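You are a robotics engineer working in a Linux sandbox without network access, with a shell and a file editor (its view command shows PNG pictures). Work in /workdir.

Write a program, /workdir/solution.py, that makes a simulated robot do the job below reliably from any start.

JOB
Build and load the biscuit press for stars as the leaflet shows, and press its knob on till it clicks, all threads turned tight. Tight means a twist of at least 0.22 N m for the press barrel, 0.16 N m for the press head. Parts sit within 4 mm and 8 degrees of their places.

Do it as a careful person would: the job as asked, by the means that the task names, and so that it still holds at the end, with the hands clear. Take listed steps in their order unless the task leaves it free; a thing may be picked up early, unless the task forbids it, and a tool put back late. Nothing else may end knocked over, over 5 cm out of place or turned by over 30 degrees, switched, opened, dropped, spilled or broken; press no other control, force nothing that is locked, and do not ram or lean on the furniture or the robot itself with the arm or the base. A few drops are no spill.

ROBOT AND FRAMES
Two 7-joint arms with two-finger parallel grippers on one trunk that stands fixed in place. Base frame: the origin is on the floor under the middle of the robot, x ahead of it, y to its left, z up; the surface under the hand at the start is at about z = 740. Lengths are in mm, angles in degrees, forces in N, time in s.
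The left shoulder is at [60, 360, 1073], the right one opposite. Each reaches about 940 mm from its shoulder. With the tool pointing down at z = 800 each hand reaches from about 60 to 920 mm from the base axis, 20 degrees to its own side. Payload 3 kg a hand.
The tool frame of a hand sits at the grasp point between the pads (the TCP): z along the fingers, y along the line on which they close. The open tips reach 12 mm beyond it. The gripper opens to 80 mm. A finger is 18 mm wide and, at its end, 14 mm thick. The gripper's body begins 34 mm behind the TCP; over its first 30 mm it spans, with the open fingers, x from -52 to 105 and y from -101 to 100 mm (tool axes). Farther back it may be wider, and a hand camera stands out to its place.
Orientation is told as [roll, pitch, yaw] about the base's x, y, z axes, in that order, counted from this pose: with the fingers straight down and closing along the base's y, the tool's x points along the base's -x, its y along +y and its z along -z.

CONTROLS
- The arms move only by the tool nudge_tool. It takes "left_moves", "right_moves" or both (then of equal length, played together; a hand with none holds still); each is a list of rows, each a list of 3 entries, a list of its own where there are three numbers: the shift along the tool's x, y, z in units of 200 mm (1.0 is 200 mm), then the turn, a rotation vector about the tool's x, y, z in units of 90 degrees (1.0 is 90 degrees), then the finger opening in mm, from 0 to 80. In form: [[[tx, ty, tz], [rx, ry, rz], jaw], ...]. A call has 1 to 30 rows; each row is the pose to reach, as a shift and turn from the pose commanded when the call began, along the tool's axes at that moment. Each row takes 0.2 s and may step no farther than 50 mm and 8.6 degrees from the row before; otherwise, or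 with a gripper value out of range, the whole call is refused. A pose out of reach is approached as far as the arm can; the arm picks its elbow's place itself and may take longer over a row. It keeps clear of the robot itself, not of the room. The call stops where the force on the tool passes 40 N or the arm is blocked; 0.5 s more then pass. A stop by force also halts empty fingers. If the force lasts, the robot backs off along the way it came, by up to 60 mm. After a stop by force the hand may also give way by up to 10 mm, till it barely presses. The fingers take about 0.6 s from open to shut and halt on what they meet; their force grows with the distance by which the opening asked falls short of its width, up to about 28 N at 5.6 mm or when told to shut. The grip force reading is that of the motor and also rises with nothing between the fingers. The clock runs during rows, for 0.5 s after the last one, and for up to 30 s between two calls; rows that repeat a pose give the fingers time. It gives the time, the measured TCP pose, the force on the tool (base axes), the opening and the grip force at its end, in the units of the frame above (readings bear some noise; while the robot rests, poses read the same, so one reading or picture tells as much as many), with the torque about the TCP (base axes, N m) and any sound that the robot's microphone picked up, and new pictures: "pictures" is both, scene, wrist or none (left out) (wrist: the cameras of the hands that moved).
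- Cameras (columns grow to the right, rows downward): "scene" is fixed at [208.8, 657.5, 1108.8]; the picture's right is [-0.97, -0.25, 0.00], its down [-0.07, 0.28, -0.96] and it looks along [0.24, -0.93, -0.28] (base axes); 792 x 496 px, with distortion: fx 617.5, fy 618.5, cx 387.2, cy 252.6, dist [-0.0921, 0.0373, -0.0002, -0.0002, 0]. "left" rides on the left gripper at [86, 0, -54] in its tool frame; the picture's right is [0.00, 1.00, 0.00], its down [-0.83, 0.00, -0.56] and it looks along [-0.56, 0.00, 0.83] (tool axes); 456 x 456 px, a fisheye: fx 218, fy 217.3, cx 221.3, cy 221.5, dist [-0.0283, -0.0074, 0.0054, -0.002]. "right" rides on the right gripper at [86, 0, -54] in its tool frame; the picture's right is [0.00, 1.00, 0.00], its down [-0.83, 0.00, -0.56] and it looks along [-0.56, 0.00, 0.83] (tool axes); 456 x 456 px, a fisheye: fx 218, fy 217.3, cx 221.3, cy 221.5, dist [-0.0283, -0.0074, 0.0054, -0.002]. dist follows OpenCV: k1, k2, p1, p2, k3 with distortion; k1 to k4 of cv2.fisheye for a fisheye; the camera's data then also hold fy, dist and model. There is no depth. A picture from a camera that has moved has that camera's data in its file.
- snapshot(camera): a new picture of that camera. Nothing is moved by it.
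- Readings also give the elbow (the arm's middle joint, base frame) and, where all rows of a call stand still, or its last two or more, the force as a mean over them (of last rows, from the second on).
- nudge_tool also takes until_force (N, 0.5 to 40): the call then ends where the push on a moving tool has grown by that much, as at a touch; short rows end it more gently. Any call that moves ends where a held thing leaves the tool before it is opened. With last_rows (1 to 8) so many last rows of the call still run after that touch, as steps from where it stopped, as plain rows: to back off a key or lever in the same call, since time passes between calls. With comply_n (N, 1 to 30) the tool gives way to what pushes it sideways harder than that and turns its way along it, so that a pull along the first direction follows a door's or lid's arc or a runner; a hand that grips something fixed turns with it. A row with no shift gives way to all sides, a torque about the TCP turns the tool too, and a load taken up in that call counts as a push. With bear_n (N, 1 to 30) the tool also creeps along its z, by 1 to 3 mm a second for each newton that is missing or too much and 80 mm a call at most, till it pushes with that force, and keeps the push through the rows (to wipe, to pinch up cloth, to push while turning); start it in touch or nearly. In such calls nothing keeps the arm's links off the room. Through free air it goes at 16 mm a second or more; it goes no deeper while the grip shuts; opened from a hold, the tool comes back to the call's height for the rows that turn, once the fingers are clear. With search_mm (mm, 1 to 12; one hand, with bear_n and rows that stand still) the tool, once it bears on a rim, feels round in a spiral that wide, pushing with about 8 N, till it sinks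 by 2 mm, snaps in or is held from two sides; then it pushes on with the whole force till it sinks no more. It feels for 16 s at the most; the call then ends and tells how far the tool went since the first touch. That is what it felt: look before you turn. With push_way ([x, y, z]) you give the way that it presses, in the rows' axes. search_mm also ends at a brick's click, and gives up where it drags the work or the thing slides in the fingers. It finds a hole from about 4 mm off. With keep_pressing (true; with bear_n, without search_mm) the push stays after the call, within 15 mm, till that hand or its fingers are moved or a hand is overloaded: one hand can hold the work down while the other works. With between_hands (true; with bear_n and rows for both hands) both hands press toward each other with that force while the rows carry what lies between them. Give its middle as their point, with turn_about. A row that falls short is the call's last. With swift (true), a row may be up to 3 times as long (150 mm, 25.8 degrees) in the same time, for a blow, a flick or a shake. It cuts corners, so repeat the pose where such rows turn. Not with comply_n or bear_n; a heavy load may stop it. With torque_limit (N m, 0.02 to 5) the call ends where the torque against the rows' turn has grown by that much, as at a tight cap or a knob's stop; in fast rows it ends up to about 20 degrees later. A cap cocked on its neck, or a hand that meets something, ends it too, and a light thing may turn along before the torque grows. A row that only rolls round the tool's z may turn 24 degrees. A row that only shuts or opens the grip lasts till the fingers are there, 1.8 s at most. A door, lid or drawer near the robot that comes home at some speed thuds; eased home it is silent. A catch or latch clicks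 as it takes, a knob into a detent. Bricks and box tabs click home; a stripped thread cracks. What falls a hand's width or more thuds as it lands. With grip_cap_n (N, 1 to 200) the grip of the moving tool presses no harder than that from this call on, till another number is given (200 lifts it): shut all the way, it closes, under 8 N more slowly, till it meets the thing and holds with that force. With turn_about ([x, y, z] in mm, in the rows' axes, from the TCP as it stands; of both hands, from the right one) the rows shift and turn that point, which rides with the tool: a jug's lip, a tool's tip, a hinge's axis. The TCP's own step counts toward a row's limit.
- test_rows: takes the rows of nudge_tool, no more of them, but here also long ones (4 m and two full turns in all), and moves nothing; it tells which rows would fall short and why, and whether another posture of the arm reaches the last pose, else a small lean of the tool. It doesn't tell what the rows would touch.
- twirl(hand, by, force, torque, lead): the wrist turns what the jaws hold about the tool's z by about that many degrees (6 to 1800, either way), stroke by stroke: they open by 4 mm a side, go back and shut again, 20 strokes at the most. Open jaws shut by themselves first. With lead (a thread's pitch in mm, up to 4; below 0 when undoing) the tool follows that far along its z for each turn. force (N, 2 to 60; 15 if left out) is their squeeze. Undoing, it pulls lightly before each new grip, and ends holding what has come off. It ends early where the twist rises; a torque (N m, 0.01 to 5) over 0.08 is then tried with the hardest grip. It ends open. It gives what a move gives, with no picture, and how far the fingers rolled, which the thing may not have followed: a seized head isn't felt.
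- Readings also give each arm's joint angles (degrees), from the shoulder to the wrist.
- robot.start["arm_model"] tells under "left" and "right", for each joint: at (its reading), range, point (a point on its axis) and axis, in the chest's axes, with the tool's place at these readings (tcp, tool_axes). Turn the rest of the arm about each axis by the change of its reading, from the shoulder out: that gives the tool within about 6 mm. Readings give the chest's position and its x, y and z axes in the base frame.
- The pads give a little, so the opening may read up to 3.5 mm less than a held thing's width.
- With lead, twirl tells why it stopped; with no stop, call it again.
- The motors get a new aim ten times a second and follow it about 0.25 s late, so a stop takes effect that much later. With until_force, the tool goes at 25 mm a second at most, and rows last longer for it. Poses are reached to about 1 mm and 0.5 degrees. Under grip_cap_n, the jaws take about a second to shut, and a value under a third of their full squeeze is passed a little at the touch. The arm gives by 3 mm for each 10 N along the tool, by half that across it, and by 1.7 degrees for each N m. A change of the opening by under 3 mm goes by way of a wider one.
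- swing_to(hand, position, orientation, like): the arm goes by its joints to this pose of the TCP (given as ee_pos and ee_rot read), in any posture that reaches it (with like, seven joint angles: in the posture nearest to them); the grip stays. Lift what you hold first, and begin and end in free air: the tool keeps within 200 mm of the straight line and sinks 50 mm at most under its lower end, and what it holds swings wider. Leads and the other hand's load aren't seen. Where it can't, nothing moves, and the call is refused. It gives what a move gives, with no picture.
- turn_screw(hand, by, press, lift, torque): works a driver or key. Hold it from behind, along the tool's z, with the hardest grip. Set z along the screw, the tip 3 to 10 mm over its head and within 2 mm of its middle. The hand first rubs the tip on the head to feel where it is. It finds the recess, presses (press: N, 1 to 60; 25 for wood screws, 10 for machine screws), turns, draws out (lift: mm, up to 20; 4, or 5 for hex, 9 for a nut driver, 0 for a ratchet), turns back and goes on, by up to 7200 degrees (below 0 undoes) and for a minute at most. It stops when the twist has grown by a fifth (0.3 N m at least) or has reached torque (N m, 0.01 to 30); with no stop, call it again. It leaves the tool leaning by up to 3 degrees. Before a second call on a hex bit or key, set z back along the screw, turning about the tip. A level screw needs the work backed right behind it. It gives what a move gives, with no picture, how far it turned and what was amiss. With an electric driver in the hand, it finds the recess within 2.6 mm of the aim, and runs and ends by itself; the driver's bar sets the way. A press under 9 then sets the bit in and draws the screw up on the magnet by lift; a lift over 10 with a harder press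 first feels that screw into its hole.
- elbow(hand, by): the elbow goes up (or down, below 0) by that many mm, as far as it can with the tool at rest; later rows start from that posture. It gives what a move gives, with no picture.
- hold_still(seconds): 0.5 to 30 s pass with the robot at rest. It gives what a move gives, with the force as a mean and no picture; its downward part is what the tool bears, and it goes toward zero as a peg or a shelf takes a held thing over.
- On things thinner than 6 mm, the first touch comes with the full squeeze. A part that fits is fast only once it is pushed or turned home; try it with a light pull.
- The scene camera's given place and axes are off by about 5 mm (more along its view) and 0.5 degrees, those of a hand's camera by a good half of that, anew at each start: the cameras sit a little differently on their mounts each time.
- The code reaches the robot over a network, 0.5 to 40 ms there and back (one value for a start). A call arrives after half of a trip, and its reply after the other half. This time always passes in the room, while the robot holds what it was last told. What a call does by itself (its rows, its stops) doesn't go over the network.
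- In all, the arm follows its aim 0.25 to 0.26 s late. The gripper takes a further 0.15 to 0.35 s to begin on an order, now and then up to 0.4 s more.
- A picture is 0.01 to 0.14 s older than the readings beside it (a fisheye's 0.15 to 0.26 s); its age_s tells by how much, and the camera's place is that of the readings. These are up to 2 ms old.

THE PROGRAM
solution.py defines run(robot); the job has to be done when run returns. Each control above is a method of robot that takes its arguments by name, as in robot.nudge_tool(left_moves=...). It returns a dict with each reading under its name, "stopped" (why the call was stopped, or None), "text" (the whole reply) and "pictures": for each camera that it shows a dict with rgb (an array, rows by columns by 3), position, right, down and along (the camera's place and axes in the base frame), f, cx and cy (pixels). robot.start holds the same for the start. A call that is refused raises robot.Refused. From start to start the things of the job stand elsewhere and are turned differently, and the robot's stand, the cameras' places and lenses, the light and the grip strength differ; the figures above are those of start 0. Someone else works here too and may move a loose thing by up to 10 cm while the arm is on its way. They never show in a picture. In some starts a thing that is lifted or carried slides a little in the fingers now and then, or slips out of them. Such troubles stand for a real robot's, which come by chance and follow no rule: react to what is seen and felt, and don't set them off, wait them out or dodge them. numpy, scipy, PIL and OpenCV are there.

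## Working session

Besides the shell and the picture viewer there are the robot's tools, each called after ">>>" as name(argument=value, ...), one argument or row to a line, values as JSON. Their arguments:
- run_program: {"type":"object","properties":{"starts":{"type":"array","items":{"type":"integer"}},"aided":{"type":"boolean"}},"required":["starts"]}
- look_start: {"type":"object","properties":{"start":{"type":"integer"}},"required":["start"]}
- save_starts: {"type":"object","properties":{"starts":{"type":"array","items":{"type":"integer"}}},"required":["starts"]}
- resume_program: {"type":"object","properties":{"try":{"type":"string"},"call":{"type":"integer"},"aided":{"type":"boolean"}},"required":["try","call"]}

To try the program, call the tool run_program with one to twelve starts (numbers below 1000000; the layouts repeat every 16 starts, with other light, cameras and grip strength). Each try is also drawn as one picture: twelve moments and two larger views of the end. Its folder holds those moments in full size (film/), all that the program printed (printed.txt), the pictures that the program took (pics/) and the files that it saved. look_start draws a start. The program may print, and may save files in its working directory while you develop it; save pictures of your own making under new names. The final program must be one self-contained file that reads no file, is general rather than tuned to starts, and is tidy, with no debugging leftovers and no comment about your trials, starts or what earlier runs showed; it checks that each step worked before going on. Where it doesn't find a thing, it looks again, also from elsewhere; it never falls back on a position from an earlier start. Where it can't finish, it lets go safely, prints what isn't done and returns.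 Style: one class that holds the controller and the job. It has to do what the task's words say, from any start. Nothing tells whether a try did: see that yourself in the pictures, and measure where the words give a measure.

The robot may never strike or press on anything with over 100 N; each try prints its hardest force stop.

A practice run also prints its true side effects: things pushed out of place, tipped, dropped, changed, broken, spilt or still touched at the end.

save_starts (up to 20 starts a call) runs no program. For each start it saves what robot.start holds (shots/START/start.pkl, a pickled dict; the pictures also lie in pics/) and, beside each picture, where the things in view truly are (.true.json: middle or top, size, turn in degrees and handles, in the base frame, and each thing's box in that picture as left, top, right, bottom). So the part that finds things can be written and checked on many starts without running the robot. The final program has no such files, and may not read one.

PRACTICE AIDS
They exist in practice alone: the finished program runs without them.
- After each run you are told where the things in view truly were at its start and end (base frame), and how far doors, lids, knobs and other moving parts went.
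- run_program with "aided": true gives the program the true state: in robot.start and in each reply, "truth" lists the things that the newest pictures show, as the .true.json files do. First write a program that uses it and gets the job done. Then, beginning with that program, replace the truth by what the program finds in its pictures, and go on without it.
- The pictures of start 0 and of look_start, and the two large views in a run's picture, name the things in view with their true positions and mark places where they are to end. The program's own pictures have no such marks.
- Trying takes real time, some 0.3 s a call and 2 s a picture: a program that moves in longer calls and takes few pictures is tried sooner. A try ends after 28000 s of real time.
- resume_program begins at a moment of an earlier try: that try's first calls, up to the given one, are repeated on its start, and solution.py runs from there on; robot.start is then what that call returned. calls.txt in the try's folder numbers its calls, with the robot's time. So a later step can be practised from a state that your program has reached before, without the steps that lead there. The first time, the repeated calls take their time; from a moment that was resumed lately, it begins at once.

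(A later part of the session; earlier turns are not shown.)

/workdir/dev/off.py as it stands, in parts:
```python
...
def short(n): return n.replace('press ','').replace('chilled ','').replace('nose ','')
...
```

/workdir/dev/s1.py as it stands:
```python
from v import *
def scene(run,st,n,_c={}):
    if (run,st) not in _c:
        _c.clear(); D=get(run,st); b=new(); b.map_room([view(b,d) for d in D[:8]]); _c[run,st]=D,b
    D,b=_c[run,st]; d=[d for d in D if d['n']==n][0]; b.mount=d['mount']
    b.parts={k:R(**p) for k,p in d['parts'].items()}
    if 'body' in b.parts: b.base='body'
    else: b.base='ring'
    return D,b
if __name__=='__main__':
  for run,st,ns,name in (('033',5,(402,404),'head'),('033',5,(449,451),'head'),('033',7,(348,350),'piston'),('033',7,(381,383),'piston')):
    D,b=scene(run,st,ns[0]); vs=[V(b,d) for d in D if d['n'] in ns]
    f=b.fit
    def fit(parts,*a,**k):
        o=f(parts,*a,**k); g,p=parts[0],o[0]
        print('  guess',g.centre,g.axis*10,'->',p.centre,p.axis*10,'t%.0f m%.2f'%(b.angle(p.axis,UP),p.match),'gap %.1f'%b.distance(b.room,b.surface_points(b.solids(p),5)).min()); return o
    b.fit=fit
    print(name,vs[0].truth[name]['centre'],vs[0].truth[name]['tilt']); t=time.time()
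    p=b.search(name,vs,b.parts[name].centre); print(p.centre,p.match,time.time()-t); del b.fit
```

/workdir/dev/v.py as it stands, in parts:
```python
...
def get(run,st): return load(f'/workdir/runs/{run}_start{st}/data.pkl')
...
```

>>> run_program(
  starts=[177,178,179,180,181,182,183,184,185,186,187,188],
  aided=true,
)

```text
start 177: the program ran to its end; ended at 1097 s after 614 calls; force stops 0; side effects: none; picture: runs/038_start177/film.png
truly, at the start (base frame, mm): nose ring middle [551.0, 18.0, 752.0], turned 78.0 degrees; star disc middle [446.0, 246.0, 761.0], turned 103.0 degrees; chilled green dough middle [476.0, 133.0, 760.0], turned 160.0 degrees; chilled pink dough middle [430.0, 427.0, 760.0], turned 9.0 degrees; press piston middle [353.0, 19.0, 788.0], turned 32.0 degrees; press barrel middle [606.0, -142.0, 805.0], turned -17.0 degrees; press head middle [488.0, -316.0, 759.0], turned -143.0 degrees; press knob middle [657.0, -46.0, 755.0], turned 45.0 degrees; cross disc middle [534.0, 266.0, 761.0], turned 103.0 degrees; parts board middle [530.0, -185.0, 745.0], turned -90.0 degrees; disc board middle [525.0, 307.0, 749.0], turned -77.0 degrees; bar disc middle [622.0, 285.0, 761.0], turned 103.0 degrees; press leaflet middle [829.0, 64.0, 873.0], turned -81.0 degrees
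truly, at the end (base frame, mm): nose ring middle [549.0, 14.0, 752.0], turned 144.0 degrees; star disc middle [550.0, 13.0, 751.0], turned -179.0 degrees; chilled green dough middle [548.0, 13.0, 774.0], turned 130.0 degrees; chilled pink dough middle [549.0, 12.0, 814.0], turned 109.0 degrees; press piston middle [549.0, 13.0, 882.0], turned -17.0 degrees; press barrel middle [549.0, 14.0, 809.0], turned 64.0 degrees; press head middle [549.0, 14.0, 865.0], turned 96.0 degrees; press knob middle [549.0, 14.0, 934.0], turned 54.0 degrees; parts board middle [530.0, -185.0, 745.0], turned -90.0 degrees; disc board middle [525.0, 307.0, 749.0], turned -77.0 degrees; cross disc middle [534.0, 266.0, 761.0], turned 103.0 degrees; bar disc middle [622.0, 285.0, 761.0], turned 103.0 degrees
DONE
Trying again: the star disc was let fall
Trying again: the piston was let fall
Trying again: the head was let fall

start 178: the program ran to its end; ended at 1502 s after 785 calls; force stops 9, the hardest at 60 N; side effects: none; picture: runs/038_start178/film.png
truly, at the start (base frame, mm): nose ring middle [717.0, -196.0, 752.0], turned -93.0 degrees; star disc middle [584.0, 57.0, 761.0], turned 90.0 degrees; chilled green dough middle [623.0, 240.0, 760.0], turned -178.0 degrees; chilled pink dough middle [792.0, -84.0, 760.0], turned 124.0 degrees; press piston middle [625.0, -272.0, 798.0], turned 116.0 degrees; press barrel middle [884.0, -426.0, 765.0], turned 84.0 degrees; press head middle [537.0, -143.0, 753.0], turned -41.0 degrees; press knob middle [633.0, -146.0, 755.0], turned 15.0 degrees; parts board middle [688.0, -363.0, 745.0], turned -94.0 degrees; cross disc middle [674.0, 56.0, 761.0], turned 90.0 degrees; disc board middle [675.0, 98.0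, 749.0], turned -90.0 degrees; bar disc middle [764.0, 55.0, 761.0], turned 90.0 degrees
truly, at the end (base frame, mm): nose ring middle [718.0, -195.0, 752.0], turned 14.0 degrees; star disc middle [718.0, -196.0, 751.0], turned -100.0 degrees; chilled green dough middle [719.0, -196.0, 774.0], turned 138.0 degrees; chilled pink dough middle [719.0, -195.0, 814.0], turned 110.0 degrees; press piston middle [718.0, -196.0, 882.0], turned -121.0 degrees; press barrel middle [718.0, -195.0, 809.0], turned 25.0 degrees; press head middle [718.0, -195.0, 865.0], turned 62.0 degrees; press knob middle [620.0, -157.0, 757.0], turned 44.0 degrees; parts board middle [688.0, -363.0, 745.0], turned -94.0 degrees
DONE
Trying again: the star disc was let fall
Trying again: the barrel was let fall
Trying again: the green dough was let fall
Trying again: the green dough slipped out of the fingers
Trying again: the pink dough was let fall
Trying again: the piston slipped out of the fingers
Trying again: the head was let fall
Trying again: the knob was let fall
Trying again: the right arm was stopped in row 4 (right

start 179: the program ran to its end; ended at 2004 s after 905 calls; force stops 0; side effects: none; picture: runs/038_start179/film.png
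truly, at the start (base frame, mm): nose ring middle [578.0, -29.0, 752.0], turned -163.0 degrees; star disc middle [390.0, 208.0, 761.0], turned 89.0 degrees; chilled green dough middle [536.0, 94.0, 760.0], turned 37.0 degrees; chilled pink dough middle [564.0, 390.0, 760.0], turned 99.0 degrees; press piston middle [417.0, -108.0, 788.0], turned 29.0 degrees; press barrel middle [598.0, -275.0, 805.0], turned 11.0 degrees; press head middle [449.0, -222.0, 763.0], turned 142.0 degrees; press knob middle [587.0, -76.0, 761.0], turned -166.0 degrees; parts board middle [488.0, -237.0, 745.0], turned -87.0 degrees; press leaflet middle [767.0, 113.0, 873.0], turned -83.0 degrees; bar disc middle [570.0, 204.0, 761.0], turned 89.0 degrees; cross disc middle [480.0, 206.0, 761.0], turned 89.0 degrees; disc board middle [481.0, 248.0, 749.0], turned -91.0 degrees
truly, at the end (base frame, mm): nose ring middle [571.0, 34.0, 769.0], turned -104.0 degrees; star disc middle [572.0, 33.0, 768.0], turned -101.0 degrees; chilled green dough middle [529.0, 44.0, 765.0], turned -108.0 degrees; chilled pink dough middle [488.0, 55.0, 764.0], turned -140.0 degrees; press piston middle [380.0, 85.0, 753.0], turned 70.0 degrees; press barrel middle [516.0, 48.0, 767.0], turned 76.0 degrees; press head middle [501.0, -59.0, 753.0], turned 61.0 degrees; press knob middle [441.0, 20.0, 755.0], turned 137.0 degrees; parts board middle [494.0, -233.0, 745.0], turned -89.0 degrees; disc board middle [481.0, 248.0, 749.0], turned -91.0 degrees; cross disc middle [480.0, 206.0, 761.0], turned 89.0 degrees
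DONE
Trying again: the barrel was let fall
Trying again: the piston was let fall
Trying again: the head was let fall
Trying again: the fingers met something on the way to the head
Trying again: the fingers met something on the way to the head
Trying again: the head cannot be lined up with the press
Trying again: the head cannot be lined up with the press
Trying again: the head cannot be lined up with t

start 180: the program ran to its end; ended at 1330 s after 734 calls; force stops 9, the hardest at 62 N; side effects: none; picture: runs/038_start180/film.png
truly, at the start (base frame, mm): nose ring middle [700.0, 30.0, 752.0], turned -46.0 degrees; star disc middle [490.0, 163.0, 761.0], turned 90.0 degrees; chilled green dough middle [466.0, 72.0, 760.0], turned 13.0 degrees; chilled pink dough middle [499.0, 284.0, 770.0], turned -116.0 degrees; press piston middle [572.0, -113.0, 788.0], turned 48.0 degrees; press barrel middle [436.0, -87.0, 765.0], turned 11.0 degrees; press head middle [542.0, -387.0, 763.0], turned 55.0 degrees; press knob middle [678.0, -129.0, 755.0], turned 37.0 degrees; cross disc middle [580.0, 163.0, 761.0], turned 90.0 degrees; bar disc middle [670.0, 163.0, 761.0], turned 90.0 degrees; disc board middle [580.0, 205.0, 749.0], turned -90.0 degrees; parts board middle [563.0, -281.0, 745.0], turned -90.0 degrees; press leaflet middle [860.0, -43.0, 873.0], turned -90.0 degrees
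truly, at the end (base frame, mm): nose ring middle [697.0, 31.0, 752.0], turned -24.0 degrees; star disc middle [696.0, 30.0, 751.0], turned 162.0 degrees; chilled green dough middle [696.0, 30.0, 774.0], turned 2.0 degrees; chilled pink dough middle [697.0, 32.0, 814.0], turned 172.0 degrees; press piston middle [696.0, 30.0, 882.0], turned 59.0 degrees; press barrel middle [697.0, 31.0, 809.0], turned -88.0 degrees; press head middle [697.0, 31.0, 865.0], turned -27.0 degrees; press knob middle [639.0, -40.0, 755.0], turned -47.0 degrees; parts board middle [563.0, -281.0, 745.0], turned -90.0 degrees
DONE
Trying again: the star disc was let fall
Trying again: the barrel was let fall
Trying again: the body was let fall
Trying again: the piston was let fall
Trying again: the head was let fall
Trying again: the knob was let fall
Trying again: the right arm was stopped in row 4 (right hand): the force on the tool passe
Trying again: the right arm was stopped in row 4 (right hand): the force on the tool

start 181: the program ran to its end; ended at 2601 s after 1489 calls; force stops 0; side effects: press barrel is still touched; picture: runs/038_start181/film.png
truly, at the start (base frame, mm): nose ring middle [628.0, 6.0, 752.0], turned 22.0 degrees; star disc middle [490.0, 263.0, 761.0], turned 90.0 degrees; chilled green dough middle [697.0, 127.0, 760.0], turned -55.0 degrees; chilled pink dough middle [493.0, 423.0, 760.0], turned -14.0 degrees; press piston middle [720.0, -63.0, 788.0], turned -122.0 degrees; press barrel middle [581.0, -123.0, 805.0], turned -85.0 degrees; press head middle [625.0, -304.0, 761.0], turned 173.0 degrees; press knob middle [515.0, 31.0, 755.0], turned -174.0 degrees; cross disc middle [580.0, 263.0, 761.0], turned 90.0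 degrees; bar disc middle [670.0, 263.0, 761.0], turned 90.0 degrees; disc board middle [580.0, 305.0, 749.0], turned -90.0 degrees; parts board middle [580.0, -185.0, 745.0], turned -90.0 degrees; press leaflet middle [871.0, 82.0, 873.0], turned -91.0 degrees
truly, at the end (base frame, mm): nose ring middle [620.0, 5.0, 752.0], turned 85.0 degrees; star disc middle [620.0, 4.0, 751.0], turned -146.0 degrees; chilled green dough middle [619.0, 5.0, 774.0], turned -106.0 degrees; chilled pink dough middle [621.0, 3.0, 814.0], turned -135.0 degrees; press piston middle [620.0, 5.0, 882.0], turned -72.0 degrees; press barrel middle [620.0, 5.0, 809.0], turned -177.0 degrees; press head middle [620.0, 4.0, 865.0], turned -59.0 degrees; press knob middle [479.0, 37.0, 755.0], turned -179.0 degrees; parts board middle [580.0, -185.0, 745.0], turned -90.0 degrees; press leaflet middle [871.0, 82.0, 873.0], turned -91.0 degrees; cross disc middle [580.0, 263.0, 761.0], turned 90.0 degrees; bar disc middle [670.0, 263.0, 761.0], turned 90.0 degrees; disc board middle [580.0, 305.0, 749.0], turned -90.0 degrees
line 1520, in work | line 1504, in attempt | line 1474, in screw_head | line 1299, in tighten | line 1253, in regrip | line 647, in nudge | line 1554, in call | if r['time']>CAP: raise SystemError('dev time cap') | SystemError: dev time cap
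Trying again: the barrel was let fall
Trying again: the piston was let fall
Trying again: the head was let fall
Trying again: the head does not get tight
Trying again: the head does not get tight
Trying again: the head does not get tight
Trying again: the head does not get tight
Trying again: the head does not get tight
Trying again: the head does not get tight
Trying again: the head does not get

start 182: the program ran to its end; ended at 1428 s after 792 calls; force stops 0; side effects: press pink was dropped, not set down; press green was dropped, not set down; picture: runs/038_start182/film.png
truly, at the start (base frame, mm): nose ring middle [465.0, 79.0, 752.0], turned -71.0 degrees; star disc middle [445.0, 256.0, 761.0], turned 93.0 degrees; chilled green dough middle [397.0, 329.0, 770.0], turned -16.0 degrees; chilled pink dough middle [642.0, 110.0, 760.0], turned -53.0 degrees; press piston middle [627.0, -285.0, 798.0], turned 3.0 degrees; press barrel middle [459.0, -9.0, 795.0], turned 99.0 degrees; press head middle [585.0, -157.0, 763.0], turned -42.0 degrees; press knob middle [666.0, -220.0, 755.0], turned 159.0 degrees; cross disc middle [535.0, 261.0, 761.0], turned 93.0 degrees; bar disc middle [625.0, 266.0, 761.0], turned 93.0 degrees; disc board middle [533.0, 303.0, 749.0], turned -87.0 degrees; parts board middle [530.0, -185.0, 745.0], turned -90.0 degrees; press leaflet middle [825.0, 122.0, 873.0], turned -94.0 degrees
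truly, at the end (base frame, mm): nose ring middle [468.0, 85.0, 752.0], turned -141.0 degrees; chilled green dough middle [469.0, 83.0, 774.0], turned 69.0 degrees; chilled pink dough middle [467.0, 85.0, 814.0], turned -51.0 degrees; press piston middle [468.0, 85.0, 882.0], turned 41.0 degrees; press barrel middle [468.0, 85.0, 809.0], turned 86.0 degrees; press head middle [468.0, 85.0, 865.0], turned -112.0 degrees; press knob middle [468.0, 85.0, 934.0], turned -150.0 degrees; parts board middle [530.0, -185.0, 745.0], turned -90.0 degrees; disc board middle [533.0, 304.0, 749.0], turned -87.0 degrees; cross disc middle [535.0, 262.0, 761.0], turned 93.0 degrees
DONE
Trying again: the star disc was let fall
Trying again: the barrel was let fall
Trying again: the body was let fall
Trying again: the green dough was let fall
Trying again: the pink dough was let fall
Trying again: the head was let fall
Trying again: the knob was let fall

start 183: the program ran to its end; ended at 1252 s after 691 calls; force stops 0; side effects: none; picture: runs/038_start183/film.png
truly, at the start (base frame, mm): nose ring middle [590.0, -122.0, 752.0], turned -134.0 degrees; star disc middle [453.0, 60.0, 761.0], turned 90.0 degrees; chilled green dough middle [588.0, -15.0, 760.0], turned -137.0 degrees; chilled pink dough middle [396.0, -89.0, 760.0], turned 141.0 degrees; press piston middle [467.0, -479.0, 798.0], turned -116.0 degrees; press barrel middle [415.0, -231.0, 795.0], turned 51.0 degrees; press head middle [523.0, -317.0, 763.0], turned -65.0 degrees; press knob middle [615.0, -517.0, 756.0], turned -21.0 degrees; bar disc middle [633.0, 60.0, 761.0], turned 90.0 degrees; cross disc middle [543.0, 60.0, 761.0], turned 90.0 degrees; disc board middle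 [543.0, 102.0, 749.0], turned -90.0 degrees; parts board middle [526.0, -378.0, 745.0], turned -96.0 degrees; press leaflet middle [830.0, -184.0, 873.0], turned -99.0 degrees
truly, at the end (base frame, mm): nose ring middle [603.0, -113.0, 752.0], turned -174.0 degrees; chilled green dough middle [602.0, -112.0, 774.0], turned 176.0 degrees; chilled pink dough middle [602.0, -113.0, 814.0], turned 113.0 degrees; press piston middle [603.0, -112.0, 882.0], turned -71.0 degrees; press barrel middle [603.0, -113.0, 809.0], turned 42.0 degrees; press head middle [603.0, -113.0, 865.0], turned -25.0 degrees; press knob middle [603.0, -112.0, 934.0], turned 94.0 degrees; parts board middle [526.0, -378.0, 745.0], turned -96.0 degrees; press leaflet middle [830.0, -184.0, 873.0], turned -99.0 degrees; folded blue t-shirt middle [692.0, 621.0, 771.0], turned -89.0 degrees; folded navy t-shirt middle [695.0, 625.0, 750.0], turned -91.0 degrees
DONE
Trying again: the star disc was let fall
Trying again: the barrel was let fall
Trying again: the body was let fall
Trying again: the piston was let fall
Trying again: the head is not right down
Trying again: the knob was let fall

start 184: the program ran to its end; ended at 681 s after 382 calls; force stops 0; side effects: press pink was dropped, not set down; press green was dropped, not set down; picture: runs/038_start184/film.png
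truly, at the start (base frame, mm): nose ring middle [623.0, 4.0, 752.0], turned -109.0 degrees; star disc middle [540.0, 113.0, 761.0], turned 90.0 degrees; chilled green dough middle [717.0, 13.0, 760.0], turned -4.0 degrees; chilled pink dough middle [604.0, 208.0, 770.0], turned 131.0 degrees; press piston middle [483.0, -35.0, 788.0], turned 127.0 degrees; press barrel middle [674.0, -121.0, 795.0], turned 166.0 degrees; press head middle [530.0, -466.0, 759.0], turned 144.0 degrees; press knob middle [748.0, -190.0, 755.0], turned -48.0 degrees; cross disc middle [630.0, 113.0, 761.0], turned 90.0 degrees; parts board middle [625.0, -338.0, 745.0], turned -91.0 degrees; disc board middle [630.0, 155.0, 749.0], turned -90.0 degrees; bar disc middle [720.0, 113.0, 761.0], turned 90.0 degrees
truly, at the end (base frame, mm): nose ring middle [622.0, 2.0, 752.0], turned -35.0 degrees; chilled green dough middle [623.0, 3.0, 774.0], turned -146.0 degrees; chilled pink dough middle [622.0, 123.0, 784.0], turned 127.0 degrees; press piston middle [483.0, -35.0, 788.0], turned 127.0 degrees; press barrel middle [622.0, 2.0, 809.0], turned -117.0 degrees; press head middle [530.0, -466.0, 759.0], turned 144.0 degrees; press knob middle [748.0, -190.0, 755.0], turned -48.0 degrees; parts board middle [625.0, -338.0, 745.0], turned -91.0 degrees
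DONE
Trying again: the green dough was let fall
Trying again: the pink dough was let fall
Giving up: the pink dough is nowhere to be seen
Not done: put the pink dough on, put the piston on, put the head on, screw the head tight,

start 185: the program ran to its end; ended at 1305 s after 695 calls; force stops 0; side effects: none; picture: runs/038_start185/film.png
truly, at the start (base frame, mm): nose ring middle [416.0, 9.0, 752.0], turned -3.0 degrees; star disc middle [440.0, 213.0, 761.0], turned 90.0 degrees; chilled green dough middle [355.0, 239.0, 760.0], turned 174.0 degrees; chilled pink dough middle [670.0, 94.0, 760.0], turned 7.0 degrees; press piston middle [578.0, 110.0, 788.0], turned -70.0 degrees; press barrel middle [544.0, -55.0, 765.0], turned 180.0 degrees; press head middle [597.0, -48.0, 753.0], turned 170.0 degrees; press knob middle [459.0, 113.0, 755.0], turned -1.0 degrees; press leaflet middle [830.0, -44.0, 873.0], turned -91.0 degrees; cross disc middle [530.0, 213.0, 761.0], turned 90.0 degrees; disc board middle [530.0, 255.0, 749.0], turned -90.0 degrees; bar disc middle [620.0, 213.0, 761.0], turned 90.0 degrees; parts board middle [524.0, -236.0, 745.0], turned -88.0 degrees
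truly, at the end (base frame, mm): nose ring middle [410.0, 8.0, 752.0], turned 55.0 degrees; chilled green dough middle [412.0, 8.0, 774.0], turned 146.0 degrees; chilled pink dough middle [410.0, 8.0, 814.0], turned 11.0 degrees; press piston middle [410.0, 7.0, 882.0], turned 101.0 degrees; press barrel middle [410.0, 8.0, 809.0], turned 115.0 degrees; press head middle [410.0, 8.0, 865.0], turned 114.0 degrees; press knob middle [410.0, 7.0, 934.0], turned 40.0 degrees; parts board middle [524.0, -236.0, 745.0], turned -88.0 degrees; disc board middle [530.0, 256.0, 749.0], turned -90.0 degrees; cross disc middle [530.0, 214.0, 761.0], turned 90.0 degrees
DONE
Trying again: the star disc was let fall
Trying again: the barrel was let fall
Trying again: the piston was let fall
Trying again: the piston slipped out of the fingers
Trying again: the knob was let fall

start 186: the program ran to its end; ended at 1072 s after 597 calls; force stops 0; side effects: none; picture: runs/038_start186/film.png
truly, at the start (base frame, mm): nose ring middle [704.0, -101.0, 752.0], turned 98.0 degrees; star disc middle [493.0, 99.0, 761.0], turned 93.0 degrees; chilled green dough middle [479.0, 217.0, 770.0], turned -161.0 degrees; chilled pink dough middle [665.0, 285.0, 760.0], turned 128.0 degrees; press piston middle [424.0, -197.0, 788.0], turned -142.0 degrees; press barrel middle [620.0, -108.0, 795.0], turned -105.0 degrees; press head middle [529.0, -445.0, 763.0], turned 17.0 degrees; press knob middle [555.0, -244.0, 765.0], turned -152.0 degrees; cross disc middle [583.0, 104.0, 761.0], turned 93.0 degrees; disc board middle [580.0, 146.0, 749.0], turned -87.0 degrees; bar disc middle [673.0, 109.0, 761.0], turned 93.0 degrees; parts board middle [560.0,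 -340.0, 745.0], turned -95.0 degrees
truly, at the end (base frame, mm): nose ring middle [706.0, -99.0, 752.0], turned -165.0 degrees; star disc middle [706.0, -100.0, 751.0], turned 114.0 degrees; chilled green dough middle [707.0, -100.0, 774.0], turned 170.0 degrees; chilled pink dough middle [706.0, -98.0, 814.0], turned 168.0 degrees; press piston middle [706.0, -99.0, 882.0], turned -113.0 degrees; press barrel middle [706.0, -99.0, 809.0], turned 92.0 degrees; press head middle [706.0, -99.0, 865.0], turned 153.0 degrees; press knob middle [706.0, -99.0, 934.0], turned -102.0 degrees; parts board middle [560.0, -340.0, 745.0], turned -95.0 degrees
DONE
Trying again: the barrel was let fall
Trying again: the head was let fall

start 187: the program ran to its end; ended at 1010 s after 580 calls; force stops 0; side effects: none; picture: runs/038_start187/film.png
truly, at the start (base frame, mm): nose ring middle [625.0, 45.0, 752.0], turned 113.0 degrees; star disc middle [540.0, 163.0, 761.0], turned 90.0 degrees; chilled green dough middle [768.0, 69.0, 760.0], turned -109.0 degrees; chilled pink dough middle [470.0, 178.0, 765.0], turned 64.0 degrees; press piston middle [510.0, -152.0, 788.0], turned 175.0 degrees; press barrel middle [779.0, -353.0, 795.0], turned -135.0 degrees; press head middle [697.0, -226.0, 763.0], turned -166.0 degrees; press knob middle [476.0, -363.0, 755.0], turned -24.0 degrees; cross disc middle [630.0, 163.0, 761.0], turned 90.0 degrees; disc board middle [630.0, 205.0, 749.0], turned -90.0 degrees; parts board middle [630.0, -285.0, 745.0], turned -90.0 degrees; bar disc middle [720.0, 163.0, 761.0], turned 90.0 degrees
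truly, at the end (base frame, mm): nose ring middle [625.0, 45.0, 752.0], turned 74.0 degrees; chilled green dough middle [625.0, 46.0, 774.0], turned -108.0 degrees; chilled pink dough middle [626.0, 45.0, 814.0], turned 103.0 degrees; press piston middle [625.0, 45.0, 882.0], turned -156.0 degrees; press barrel middle [625.0, 45.0, 809.0], turned -139.0 degrees; press head middle [625.0, 45.0, 865.0], turned 14.0 degrees; press knob middle [625.0, 45.0, 934.0], turned 56.0 degrees; parts board middle [630.0, -285.0, 745.0], turned -90.0 degrees
DONE
Trying again: the body was let fall
Trying again: the knob was let fall

start 188: the program ran to its end; ended at 1372 s after 674 calls; force stops 0; side effects: press green was dropped, not set down; press pink was dropped, not set down; picture: runs/038_start188/film.png
truly, at the start (base frame, mm): nose ring middle [620.0, -4.0, 752.0], turned 46.0 degrees; star disc middle [440.0, 263.0, 761.0], turned 90.0 degrees; chilled green dough middle [637.0, 448.0, 760.0], turned -177.0 degrees; chilled pink dough middle [669.0, 162.0, 760.0], turned -136.0 degrees; press piston middle [429.0, -175.0, 798.0], turned 105.0 degrees; press barrel middle [491.0, -98.0, 805.0], turned -179.0 degrees; press head middle [462.0, 23.0, 753.0], turned -55.0 degrees; press knob middle [545.0, 169.0, 755.0], turned 78.0 degrees; bar disc middle [620.0, 263.0, 761.0], turned 90.0 degrees; cross disc middle [530.0, 263.0, 761.0], turned 90.0 degrees; parts board middle [509.0, -183.0, 745.0], turned -91.0 degrees; disc board middle [530.0, 305.0, 749.0], turned -90.0 degrees; press leaflet middle [819.0, 55.0, 873.0], turned -89.0 degrees
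truly, at the end (base frame, mm): nose ring middle [618.0, -3.0, 752.0], turned 119.0 degrees; chilled green dough middle [619.0, -4.0, 774.0], turned 71.0 degrees; chilled pink dough middle [618.0, -3.0, 814.0], turned 173.0 degrees; press piston middle [619.0, -3.0, 882.0], turned 104.0 degrees; press barrel middle [618.0, -3.0, 809.0], turned -112.0 degrees; press head middle [618.0, -3.0, 865.0], turned -35.0 degrees; press knob middle [620.0, 192.0, 755.0], turned 135.0 degrees; parts board middle [509.0, -183.0, 745.0], turned -91.0 degrees; disc board middle [532.0, 304.0, 749.0], turned -90.0 degrees; cross disc middle [532.0, 262.0, 761.0], turned 90.0 degrees
DONE
Trying again: the star disc was let fall
Trying again: the green dough was let fall
Trying again: the pink dough was let fall
Trying again: the knob was let fall
Trying again: the fingers met something on the way to the knob
Trying again: the fingers met something on the way to the knob
Trying again: the fingers met something on the way to the knob
Trying again: the fingers met something on the wa
```

```bash
cd /workdir/runs; for s in 178 180; do echo == $s; awk '/add KNOB/{f=1} f' 038_start$s/log.txt | cut -c1-230 | head -32; done; echo == 188;  awk '/add KNOB/{f=1} f' 038_start188/log.txt | cut -c1-200 | head -36
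```

```text
== 178
 723  1367 add KNOB
 727  1374   locate knob [ 639.3 -151.1  753.9] m0.69 [ 1.3 -1.1 -1.1] t3/0
 727  1374   plan_pick right c27 az190 slant0 w58
 736  1406   grasp right c27 az190 slant0 w58 w34.7
   !! 738 heard: thud
   DROP knob [ 670.  -195.4  943.8]
Trying again: the knob was let fall
 742  1415 add KNOB
   !! 745 short right 23 2 [ 722.  -206.7  942.8] [0.1, -1.5, 45.4] [2.8, 30.4, 11.6, 96.0, -6.2, 53.1, -28.9] None
   !! 746 short right 23 0 [ 721.1 -209.5  943. ] [-0.1, -0.1, 45.0] [3.3, 30.4, 11.1, 95.5, -6.9, 54.7, -28.1] stopped in row 4 (right hand): the force on the tool passed its limit at 44 N (the readings are from after the stop); 
Trying again: the right arm was stopped in row 4 (right hand): the force on the tool passed its limit at 44 N (the readings are from after the stop); the commanded pose is now the measured one
 747  1424 add KNOB
   !! 750 short right 24 1 [ 725.6 -208.1  943.1] [0.0, -1.4, 45.4] [3.9, 30.7, 10.3, 95.3, -5.6, 53.4, -29.4] stopped in row 11 (right hand): the force on the tool passed its limit at 40 N (the readings are from after the stop); 
Trying again: the right arm was stopped in row 11 (right hand): the force on the tool passed its limit at 40 N (the readings are from after the stop); the commanded pose is now the measured one
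 751  1433 add KNOB
   !! 754 short right 23 1 [ 722.1 -208.7  942.6] [-0.1, -1.2, 45.4] [4.9, 30.2, 9.1, 96.0, -5.0, 53.1, -29.6] None
   !! 755 short right 23 0 [ 722.2 -207.8  942.9] [-0.1, -0.1, 45.1] [5.4, 30.5, 8.8, 95.1, -5.6, 54.7, -28.9] stopped in row 4 (right hand): the force on the tool passed its limit at 60 N (the readings are from after the stop); t
Trying again: the right arm was stopped in row 4 (right hand): the force on the tool passed its limit at 60 N (the readings are from after the stop); the commanded pose is now the measured one
 756  1443 add KNOB
   !! 759 short right 24 1 [ 725.  -208.3  943. ] [0.3, -1.4, 45.4] [5.5, 30.5, 8.3, 95.4, -3.9, 53.5, -30.4] stopped in row 11 (right hand): the force on the tool passed its limit at 40 N (the readings are from after the stop); t
Trying again: the right arm was stopped in row 11 (right hand): the force on the tool passed its limit at 40 N (the readings are from after the stop); the commanded pose is now the measured one
 760  1452 add KNOB
   !! 763 short right 23 1 [ 722.2 -208.   942.6] [-0.3, -1.0, 45.2] [6.8, 30.2, 7.1, 95.8, -4.0, 53.3, -29.9] None
   !! 764 short right 23 1 [ 721.5 -208.6  942.9] [-0.4, -1.0, 45.2] [6.8, 29.8, 7.1, 96.4, -4.2, 53.1, -29.8] stopped in row 4 (right hand): the force on the tool passed its limit at 56 N (the readings are from after the stop); t
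Trying again: the right arm was stopped in row 4 (right hand): the force on the tool passed its limit at 56 N (the readings are from after the stop); the commanded pose is now the measured one
 765  1462 add KNOB
   !! 768 short right 24 2 [ 725.2 -208.3  942.9] [0.0, -1.5, 45.1] [7.0, 30.3, 6.6, 95.6, -3.2, 53.1, -30.6] stopped in row 11 (right hand): the force on the tool passed its limit at 40 N (the readings are from after the stop); t
Trying again: the right arm was stopped in row 11 (right hand): the force on the tool passed its limit at 40 N (the readings are from after the stop); the commanded pose is now the measured one
 769  1471 add KNOB
   !! 772 short right 23 1 [ 722.8 -209.2  942.5] [0.0, -1.4, 45.1] [7.6, 30.1, 5.8, 96.0, -2.6, 52.9, -30.9] None
   !! 773 short right 23 0 [ 721.  -208.4  943. ] [-0.3, 0.0, 45.2] [8.2, 30.1, 5.5, 95.5, -3.7, 54.5, -30.1] stopped in row 4 (right hand): the force on the tool passed its limit at 44 N (the readings are from after the stop); th
Trying again: the right arm was stopped in row 4 (right hand): the force on the tool passed its limit at 44 N (the readings are from after the stop); the commanded pose is now the measured one
== 180
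 688  1233 add KNOB
 692  1240   locate knob [ 681.7 -120.6  753.9] m0.55 [-0.3  1.4 -1.1] t2/0
 692  1240   plan_pick right c19 az220 slant0 w58
 699  1274   grasp right c19 az220 slant0 w58 w34.9
   !! 701 heard: thud
   DROP knob [676.2  -3.3 974.3]
Trying again: the knob was let fall
 705  1283 add KNOB
   !! 706 short right 23 1 [703.   43.5 942.8] [0.3, -0.8, 0.1] [18.4, 48.2, 21.2, 67.9, -17.3, 66.1, 39.8] None
   !! 707 short right 23 1 [702.7  43.6 943.1] [0.1, -0.5, -0.2] [18.9, 48.1, 20.6, 67.6, -16.8, 66.5, 39.9] stopped in row 4 (right hand): the force on the tool passed its limit at 54 N (the readings are from after the stop); th
Trying again: the right arm was stopped in row 4 (right hand): the force on the tool passed its limit at 54 N (the readings are from after the stop); the commanded pose is now the measured one
 708  1288 add KNOB
   !! 709 short right 23 1 [702.7  43.3 942.8] [0.0, -1.0, -0.1] [19.4, 47.9, 19.7, 68.1, -16.4, 65.9, 39.7] None
   !! 710 short right 23 0 [703.3  43.2 943.2] [-0.1, -0.2, 0.4] [19.7, 48.1, 19.4, 67.1, -15.8, 67.1, 38.8] stopped in row 4 (right hand): the force on the tool passed its limit at 60 N (the readings are from after the stop); th
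Trying again: the right arm was stopped in row 4 (right hand): the force on the tool passed its limit at 60 N (the readings are from after the stop); the commanded pose is now the measured one
 711  1293 add KNOB
   !! 712 short right 23 1 [703.3  43.5 942.8] [0.2, -1.0, 0.3] [20.1, 47.7, 18.6, 68.0, -15.4, 65.7, 38.8] None
   !! 713 short right 23 0 [704.1  42.2 943.2] [0.1, -0.4, -0.2] [20.2, 47.9, 18.2, 67.4, -14.7, 66.5, 38.8] stopped in row 4 (right hand): the force on the tool passed its limit at 45 N (the readings are from after the stop); th
Trying again: the right arm was stopped in row 4 (right hand): the force on the tool passed its limit at 45 N (the readings are from after the stop); the commanded pose is now the measured one
 714  1297 add KNOB
   !! 715 short right 23 1 [703.2  42.8 942.7] [0.0, -0.7, 0.2] [20.7, 47.7, 17.6, 67.7, -14.5, 66.1, 38.4] None
   !! 716 short right 23 1 [703.6  43.2 943.2] [0.0, -0.6, -0.3] [21.1, 47.7, 17.1, 67.5, -14.0, 66.3, 38.7] stopped in row 4 (right hand): the force on the tool passed its limit at 50 N (the readings are from after the stop); th
Trying again: the right arm was stopped in row 4 (right hand): the force on the tool passed its limit at 50 N (the readings are from after the stop); the commanded pose is now the measured one
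 717  1302 add KNOB
   !! 718 short right 23 1 [703.1  42.8 942.7] [0.3, -0.9, 0.1] [21.2, 47.3, 16.6, 68.2, -13.6, 65.4, 38.1] None
   !! 719 short right 23 0 [702.6  43.  943.1] [0.2, -0.4, 0.2] [21.4, 47.3, 16.4, 68.1, -13.2, 65.9, 37.9] stopped in row 4 (right hand): the force on the tool passed its limit at 43 N (the readings are from after the stop); th
Trying again: the right arm was stopped in row 4 (right hand): the force on the tool passed its limit at 43 N (the readings are from after the stop); the commanded pose is now the measured one
 720  1307 add KNOB
   !! 721 short right 23 1 [702.7  42.9 942.8] [0.1, -0.9, 0.1] [21.9, 47.2, 15.7, 68.3, -13.0, 65.4, 37.9] None
   !! 722 short right 23 0 [704.5  42.1 943.2] [-0.1, -0.3, 0.0] [22.2, 47.7, 15.3, 66.9, -12.5, 66.7, 37.6] stopped in row 4 (right hand): the force on the tool passed its limit at 55 N (the readings are from after the stop); th
Trying again: the right arm was stopped in row 4 (right hand): the force on the tool passed its limit at 55 N (the readings are from after the stop); the commanded pose is now the measured one
 723  1312 add KNOB
== 188
 552   998 add KNOB
 558  1009   locate knob [544.6 169.1 754.6] m0.51 [-0.4  0.1 -0.4] t1/0
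 558  1009   plan_pick right c24 az270 slant0 w58
 570  1057   grasp right c24 az270 slant0 w58 w34.8
   !! 572 heard: thud
   DROP knob [549.2 145.3 917.7]
Trying again: the knob was let fall
 576  1066 add KNOB
 587  1085   locate knob [619.1 192.3 755.1] m0.45 [-0.9  0.3  0.1] t179/180
 587  1085   plan_pick none
 587  1085 rearrange 
 587  1085   plan_pick left c91 az50 slant180 w58
   !! 591 met left 4 before [618.  191.7 763.1] [-0.4, -0.2, -0.4] [0.01, -0.01, -0.04] stopped in row 10 (left hand): the force on the tool changed by as much as was asked; the 
Trying again: the fingers met something on the way to the knob
 592  1108 add KNOB
 597  1116   locate knob [618.9 192.5 755.7] m0.43 [-1.1  0.5  0.7] t178/180
 597  1116   plan_pick none
 597  1116 rearrange 
 597  1116   plan_pick left c94 az90 slant180 w58
   !! 601 met left 4 before [619.8 192.4 762.6] [0.3, -0.6, 1.2] [0.02, 0.01, -0.01] stopped in row 10 (left hand): the force on the tool changed by as much as was asked; the 
Trying again: the fingers met something on the way to the knob
 602  1141 add KNOB
 607  1149   locate knob [619.3 192.3 754.9] m0.44 [-0.7  0.3 -0.1] t178/180
 607  1149   plan_pick none
 607  1149 rearrange 
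 607  1149   plan_pick left c93 az50 slant180 w58
   !! 611 met left 5 before [620.  193.2 763.6] [0.0, 0.1, 0.6] [-0.02, 0.0, -0.01] stopped in row 10 (left hand): the force on the tool changed by as much as was asked; the 
Trying again: the fingers met something on the way to the knob
 612  1171 add KNOB
 617  1180   locate knob [619.4 192.3 755. ] m0.45 [-0.6  0.3  0. ] t178/180
 617  1180   plan_pick none
 617  1180 rearrange 
 617  1180   plan_pick left c92 az60 slant180 w58
   !! 621 met left 4 before [618.8 191.2 763.5] [-0.3, -0.8, -0.2] [0.04, -0.01, 0.0] stopped in row 10 (left hand): the force on the tool changed by as much as was asked; the 
Trying again: the fingers met something on the way to the knob
 622  1205 add KNOB
```

```bash
cd /workdir/dev; python3 v.py 038 188 | tr ' ' '\n' | awk -F: '$1>575 && $1<602' | tr '\n' ' '; python3 v.py 038 188 585 587 589; cd ../runs; echo; echo == 179; awk '/add HEAD/{f=1} f' 038_start179/log.txt | cut -c1-170 | head -70
```

```text
581:locateL 583:locateL 585:locateL 587:locateL 589:graspL 595:locateL 597:locateL 599:graspL 
== 179
 386   682 add HEAD
 391   690   locate head [ 454.1 -215.6  762.3] m0.70 [ 0.1  1.4 -0.7] t1/0
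 391   690   plan_pick right c69 az200 slant45 w80
 401   722   grasp right c69 az200 slant45 w80 w56.9
   !! 403 heard: thud
   DROP head [606.9 -98.6 933.8]
Trying again: the head was let fall
 407   733 add HEAD
 417   754   locate head [620.2 -43.5 755.1] m0.58 [0.2 1.5 0.1] t166/166
 417   754   plan_pick none
 417   754 rearrange 
 417   754   plan_pick none
 423   786   locate knob [578.6 -42.3 755.6] m0.37 [-0.4  1.7  0.6] t177/180
 423   786   plan_pick left c176 az290 slant165 w58
 436   817   grasp left c176 az290 slant165 w58 w34.8
 437   819 hand_over 
       slid [0.4 0.6 2.2] 0.21
 441   829   check_load load [ 1.1 -1.5 -0.2] t90/89
 447   843   grasp right c6 az280 slant0 w80 w34.5
 451   850 set_down 
       slid [0.2 0.1 0.3] 0.05
 454   858   check_load load [-0.6  0.2  1.9] t0/3
 464   875   locate head [620.3 -44.6 752.6] m0.60 [ 0.3  1.4 -0.4] t178/180
 464   875   plan_pick none
 464   875 rearrange 
 464   875   plan_pick right c133 az320 slant165 w80
   !! 470 met right 44 before [631.9 -44.5 806.1] [-0.3, 0.5, 1.1] [0.02, -0.13, -0.04] stopped in row 3 (right hand): the force on the tool changed by as much as was ask
Trying again: the fingers met something on the way to the head
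 471   910 add HEAD
 478   924   locate head [619.9 -44.6 753.3] m0.65 [-0.1  1.4  0.3] t179/180
 478   924   plan_pick none
 478   924 rearrange 
 478   924   plan_pick right c117 az0 slant180 w80
   !! 482 met right 48 before [620.5 -44.1 811.6] [-1.3, 0.2, 1.3] [0.13, -0.01, 0.06] stopped in row 2 (right hand): the force on the tool changed by as much as was aske
Trying again: the fingers met something on the way to the head
 483   951 add HEAD
 488   959   locate head [620.4 -44.6 752.8] m0.60 [ 0.4  1.4 -0.2] t179/180
 488   959   plan_pick none
 488   959 rearrange 
 488   959   plan_pick right c100 az210 slant180 w80
 499   997   grasp right c100 az210 slant180 w80 w56.9
 500   999 hand_over 
       slid [-0.2  0.3  0.8] 0.38
 505  1009   check_load load [-0.6  1.   0.9] t90/90
 511  1021   grasp left c10 az180 slant0 w80 w56.6
 516  1030 set_down 
       slid [-1.  -0.2  2.5] 0.64
 520  1041   check_load load [-0.5  0.1 -0.5] t0/1
 531  1064   locate head [500.7 -58.1 752.4] m0.73 [-0.3  1.9 -0.6] t1/0
 531  1064   plan_pick left c73 az40 slant45 w80
 540  1109   grasp left c73 az40 slant45 w80 w56.9
       slid [-0.3 -0.1  0.9] 0.6
 545  1122   check_load load [-0.5 -0.2 -1.1] t0/0
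       sight body [ 0.9 -2.8  0. ] 0.11
 550  1131   locate body [521.6  45.5 766.3] m0.42 [-0.9 -0.7 -0.8] t92/92
       slid [-0.4 -0.4  0. ] 0.64
 552  1138   check_load load [-0.3  0.3 -1.3] t0/0
       sight body [-0.2 -0.4 -0. ] 0.11
 558  1148   locate body [521.3  45.8 766.9] m0.44 [-1.2 -0.5 -0.6] t92/92
       slid [-0.2  0.2  0.2] 0.64
 560  1156   check_load load [-0.7  0.1 -1.1] t0/0
       sight body [ 0.2 -1.  -0. ] 0.1
 566  1167   locate body [521.6  45.5 766.3] m0.44 [-0.9 -0.8 -0.8] t92/92
Trying again: the head cannot be lined up with the press
 566  1167 set_down 
       slid [-1.   0.3 -1.2] 0.64
 570  1178   check_load load [-0.4 -0.6 -1.6] t0/0
 575  1187 add HEAD
 583  1204   locate head [500.6 -57.8 752.5] m0.69 [-0.4  1.2 -0.5] t1/0
 583  1204   plan_pick left c73 az40 slant45 w80
```

View /tmp/o.png

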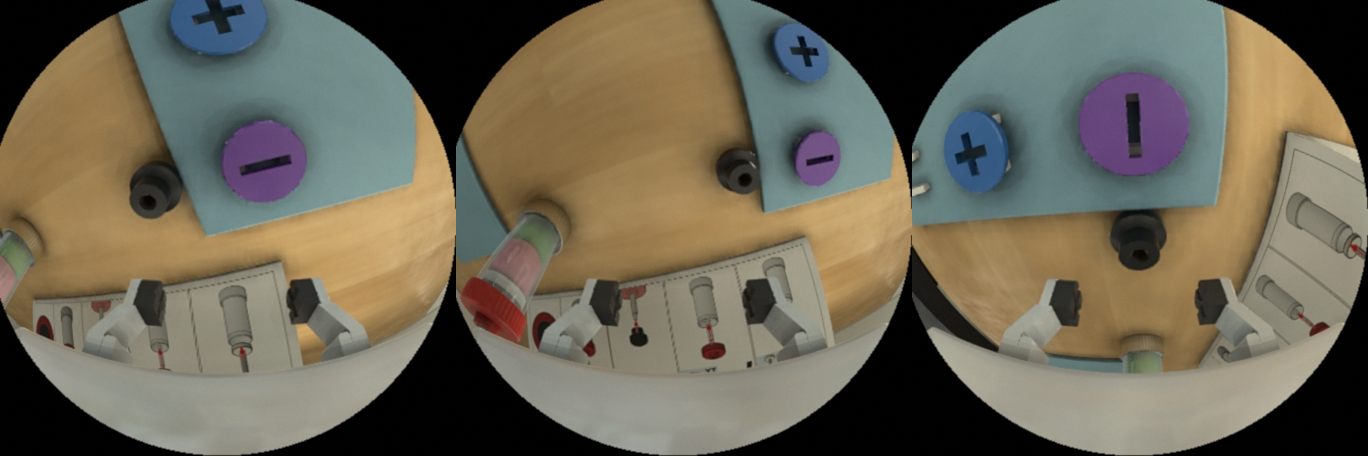

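```bash
cd /workdir/dev; cat > t1.py <<'E'
from s1 import *
D,b=scene('038',188,589); d=[d for d in D if d['n']==589][0]; print(d['pos'],d['rot'],d['width']); 
for t in d['truth']:
    if 'board' in t['name'] or 'knob' in t['name']: print(t)
for c,f,s,_ in b.boards: print(c,s*2,np.degrees(np.arctan2(f[1,0],f[0,0])))
for n in (599,609,619):
    d=[d for d in D if d['n']==n][0]; print(d['pos'],d['rot'],d['width']); 
E
python3 t1.py; grep -n "^59[01]\|^ *59[01]" ../runs/038_start188/calls.txt | cut -c1-400; python3 v.py 038 179 415 417 421 423 $(python3 v.py 038 179 | tr ' ' '\n' | awk -F: '$1>423 && $1<500{print $1}' | tr '\n' ' ' | cut -d' ' -f1,2,3,4,5,6,7,8)
```

```text
[618.1, 194.4, 807.2] [1.0, -1.1, -92.6] 57.7
{'name': 'press knob', 'centre': [620.0, 192.0, 755.0], 'size': [36.0, 36.0, 30.0], 'yaw': 135.0, 'tilt': 180, 'foot_top_z': [740.0, 770.0]}
{'name': 'disc board', 'centre': [530.0, 305.0, 749.0], 'size': [190.0, 280.0, 18.0], 'yaw': -90.0, 'tilt': 0, 'foot_top_z': [740.0, 758.0]}
{'name': 'parts board', 'centre': [509.0, -183.0, 745.0], 'size': [220.0, 240.0, 10.0], 'yaw': -91.0, 'tilt': 0, 'foot_top_z': [740.0, 750.0]}
[ 508. -186.  745.] [220. 240.  10.] 89.99999999999999
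[526. 306. 745.] [188. 276.  10.] 89.99999999999999
[617.7, 192.2, 807.9] [1.0, -0.4, -84.7] 57.7
[618.2, 192.1, 809.3] [1.4, -1.6, -90.5] 57.7
[618.4, 193.7, 807.5] [1.3, -1.1, -88.4] 57.7
590:590 1103.3 s nudge_tool
591:591 1106.0 s nudge_toolTraceback (most recent call last):
  File "/workdir/dev/v.py", line 21, in <module>
    n,*name=a.split(':'); d=[d for d in D if d['n']==int(n)][0]; b=restore(D,d); v=V(b,d)
                            ~~~~~~~~~~~~~~~~~~~~~~~~~~~~~~~~^^^
IndexError: list index out of range
```

View /tmp/o.png

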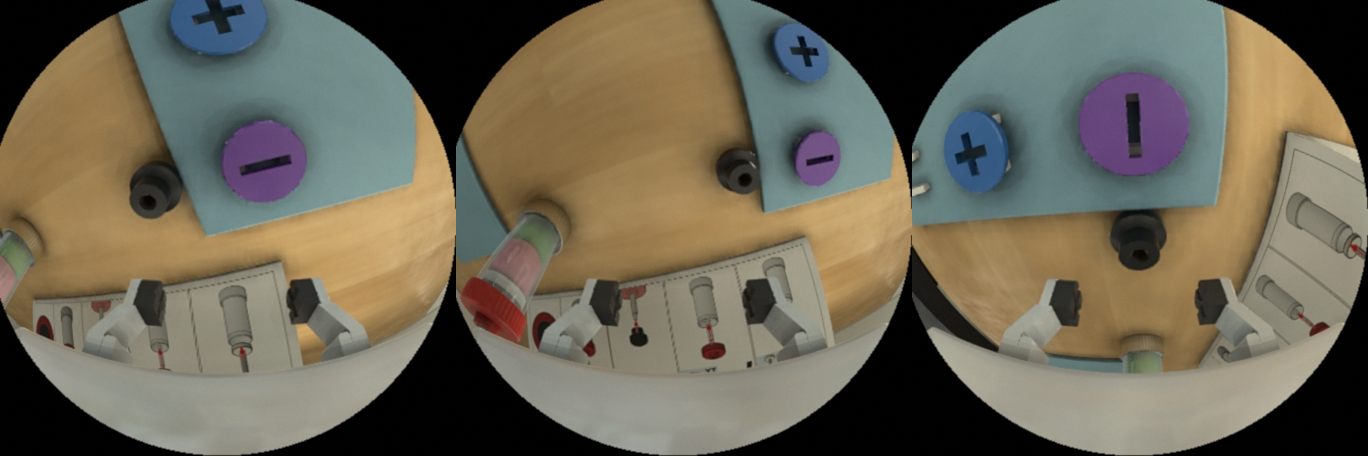

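```bash
cd /workdir/dev; python3 v.py 038 179 | tr ' ' '\n' | awk -F: '$1>405 && $1<550' | tr '\n' ' '; python3 - <<'E'
from v import *
D=get('038',179)
for d in D:
    if 405<d['n']<550:
        t={short(t['name']):t for t in d['truth'] or []}
        print(d['n'],d['tag'][-30:],d['hand'],np.round(d['pos']),d['rot'],'ring',t.get('ring',{}).get('centre'),t.get('ring',{}).get('tilt'),'barrel',t.get('barrel',{}).get('tilt'))
E
```

```text
410:locateR 412:locateR 414:locateR 417:locateR 420:locateR 423:locateR 428:graspL 441:check_loadL 454:check_loadR 462:locateR 464:locateR 468:graspR 474:locateR 478:locateR 480:graspR 486:locateR 488:locateR 490:graspR 505:check_loadR 520:check_loadL 529:locateR 531:locateR 537:graspL 545:check_loadL 547:locateL 410 /add/locate right [584. -52. 917.] [0.3, -0.2, 55.3] ring [600.0, 19.0, 752.0] 0 barrel 0
412 /add/locate right [ 649. -129.  916.] [-0.5, -0.2, 25.8] ring [600.0, 19.0, 752.0] 0 barrel 0
414 /add/locate right [594.   2. 924.] [0.3, 0.2, 59.3] ring [600.0, 19.0, 752.0] 0 barrel 0
417 /add/locate right [619. -94. 823.] [-0.1, 0.0, -30.5] ring [600.0, 19.0, 752.0] 0 barrel 0
420 /add/rearrange/locate right [574.   9. 926.] [-0.1, -0.1, 31.7] ring [600.0, 19.0, 752.0] 0 barrel 0
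423 /add/rearrange/locate right [620. -59. 832.] [-0.1, -19.8, 61.5] ring [600.0, 19.0, 752.0] 0 barrel 0
428 /add/rearrange/grasp left [562. -52. 806.] [2.5, -17.2, 18.0] ring [600.0, 19.0, 752.0] 0 barrel 0
441 rearrange/hand_over/check_load left [498.   2. 960.] [-95.7, -19.2, 16.2] ring [600.0, 19.0, 752.0] 0 barrel 0
454 /rearrange/set_down/check_load right [440.  20. 804.] [0.4, -0.1, 40.2] ring [600.0, 19.0, 752.0] 0 barrel 0
462 /add/locate right [645.   2. 886.] [-0.1, -0.2, -0.6] ring [600.0, 19.0, 752.0] 0 barrel 0
464 /add/locate right [620. -95. 825.] [-0.2, 0.0, -30.3] ring [600.0, 19.0, 752.0] 0 barrel 0
468 /add/rearrange/grasp right [632. -52. 810.] [0.0, -13.1, 145.5] ring [600.0, 19.0, 752.0] 0 barrel 0
474 /add/locate right [576. -40. 826.] [0.3, -19.8, 89.6] ring [595.0, 20.0, 752.0] 0 barrel 0
478 /add/locate right [618. -96. 821.] [-0.2, 0.3, -30.6] ring [595.0, 20.0, 752.0] 0 barrel 0
480 /add/rearrange/grasp right [620. -44. 811.] [0.0, -0.6, -35.9] ring [595.0, 20.0, 752.0] 0 barrel 0
486 /add/locate right [645.   1. 881.] [0.2, 0.1, -0.7] ring [611.0, 24.0, 752.0] 0 barrel 0
488 /add/locate right [618. -96. 821.] [0.3, 0.1, -30.4] ring [611.0, 24.0, 752.0] 0 barrel 0
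490 /add/rearrange/grasp right [621. -46. 810.] [0.8, 0.0, -32.2] ring [611.0, 24.0, 752.0] 0 barrel 0
505 rearrange/hand_over/check_load right [500.  -9. 960.] [-94.0, -89.8, -176.2] ring [571.0, 34.0, 769.0] 92 barrel 92
520 /rearrange/set_down/check_load left [499. -60. 798.] [0.0, 0.0, -100.1] ring [571.0, 34.0, 769.0] 92 barrel 92
529 /add/locate right [496. -10. 823.] [0.2, -0.2, 34.4] ring [571.0, 34.0, 769.0] 92 barrel 92
531 /add/locate right [546. -82. 821.] [0.0, 0.3, 34.5] ring [571.0, 34.0, 769.0] 92 barrel 92
537 /add/grasp left [470. -82. 791.] [-0.5, 45.0, -140.7] ring [571.0, 34.0, 769.0] 92 barrel 92
545 /add/hover/check_load left [612.  97. 976.] [0.0, 44.9, -19.6] ring [571.0, 34.0, 769.0] 92 barrel 92
547 /add/hover/locate left [591.  55. 865.] [0.1, 20.2, -33.8] ring [571.0, 34.0, 769.0] 92 barrel 92
```

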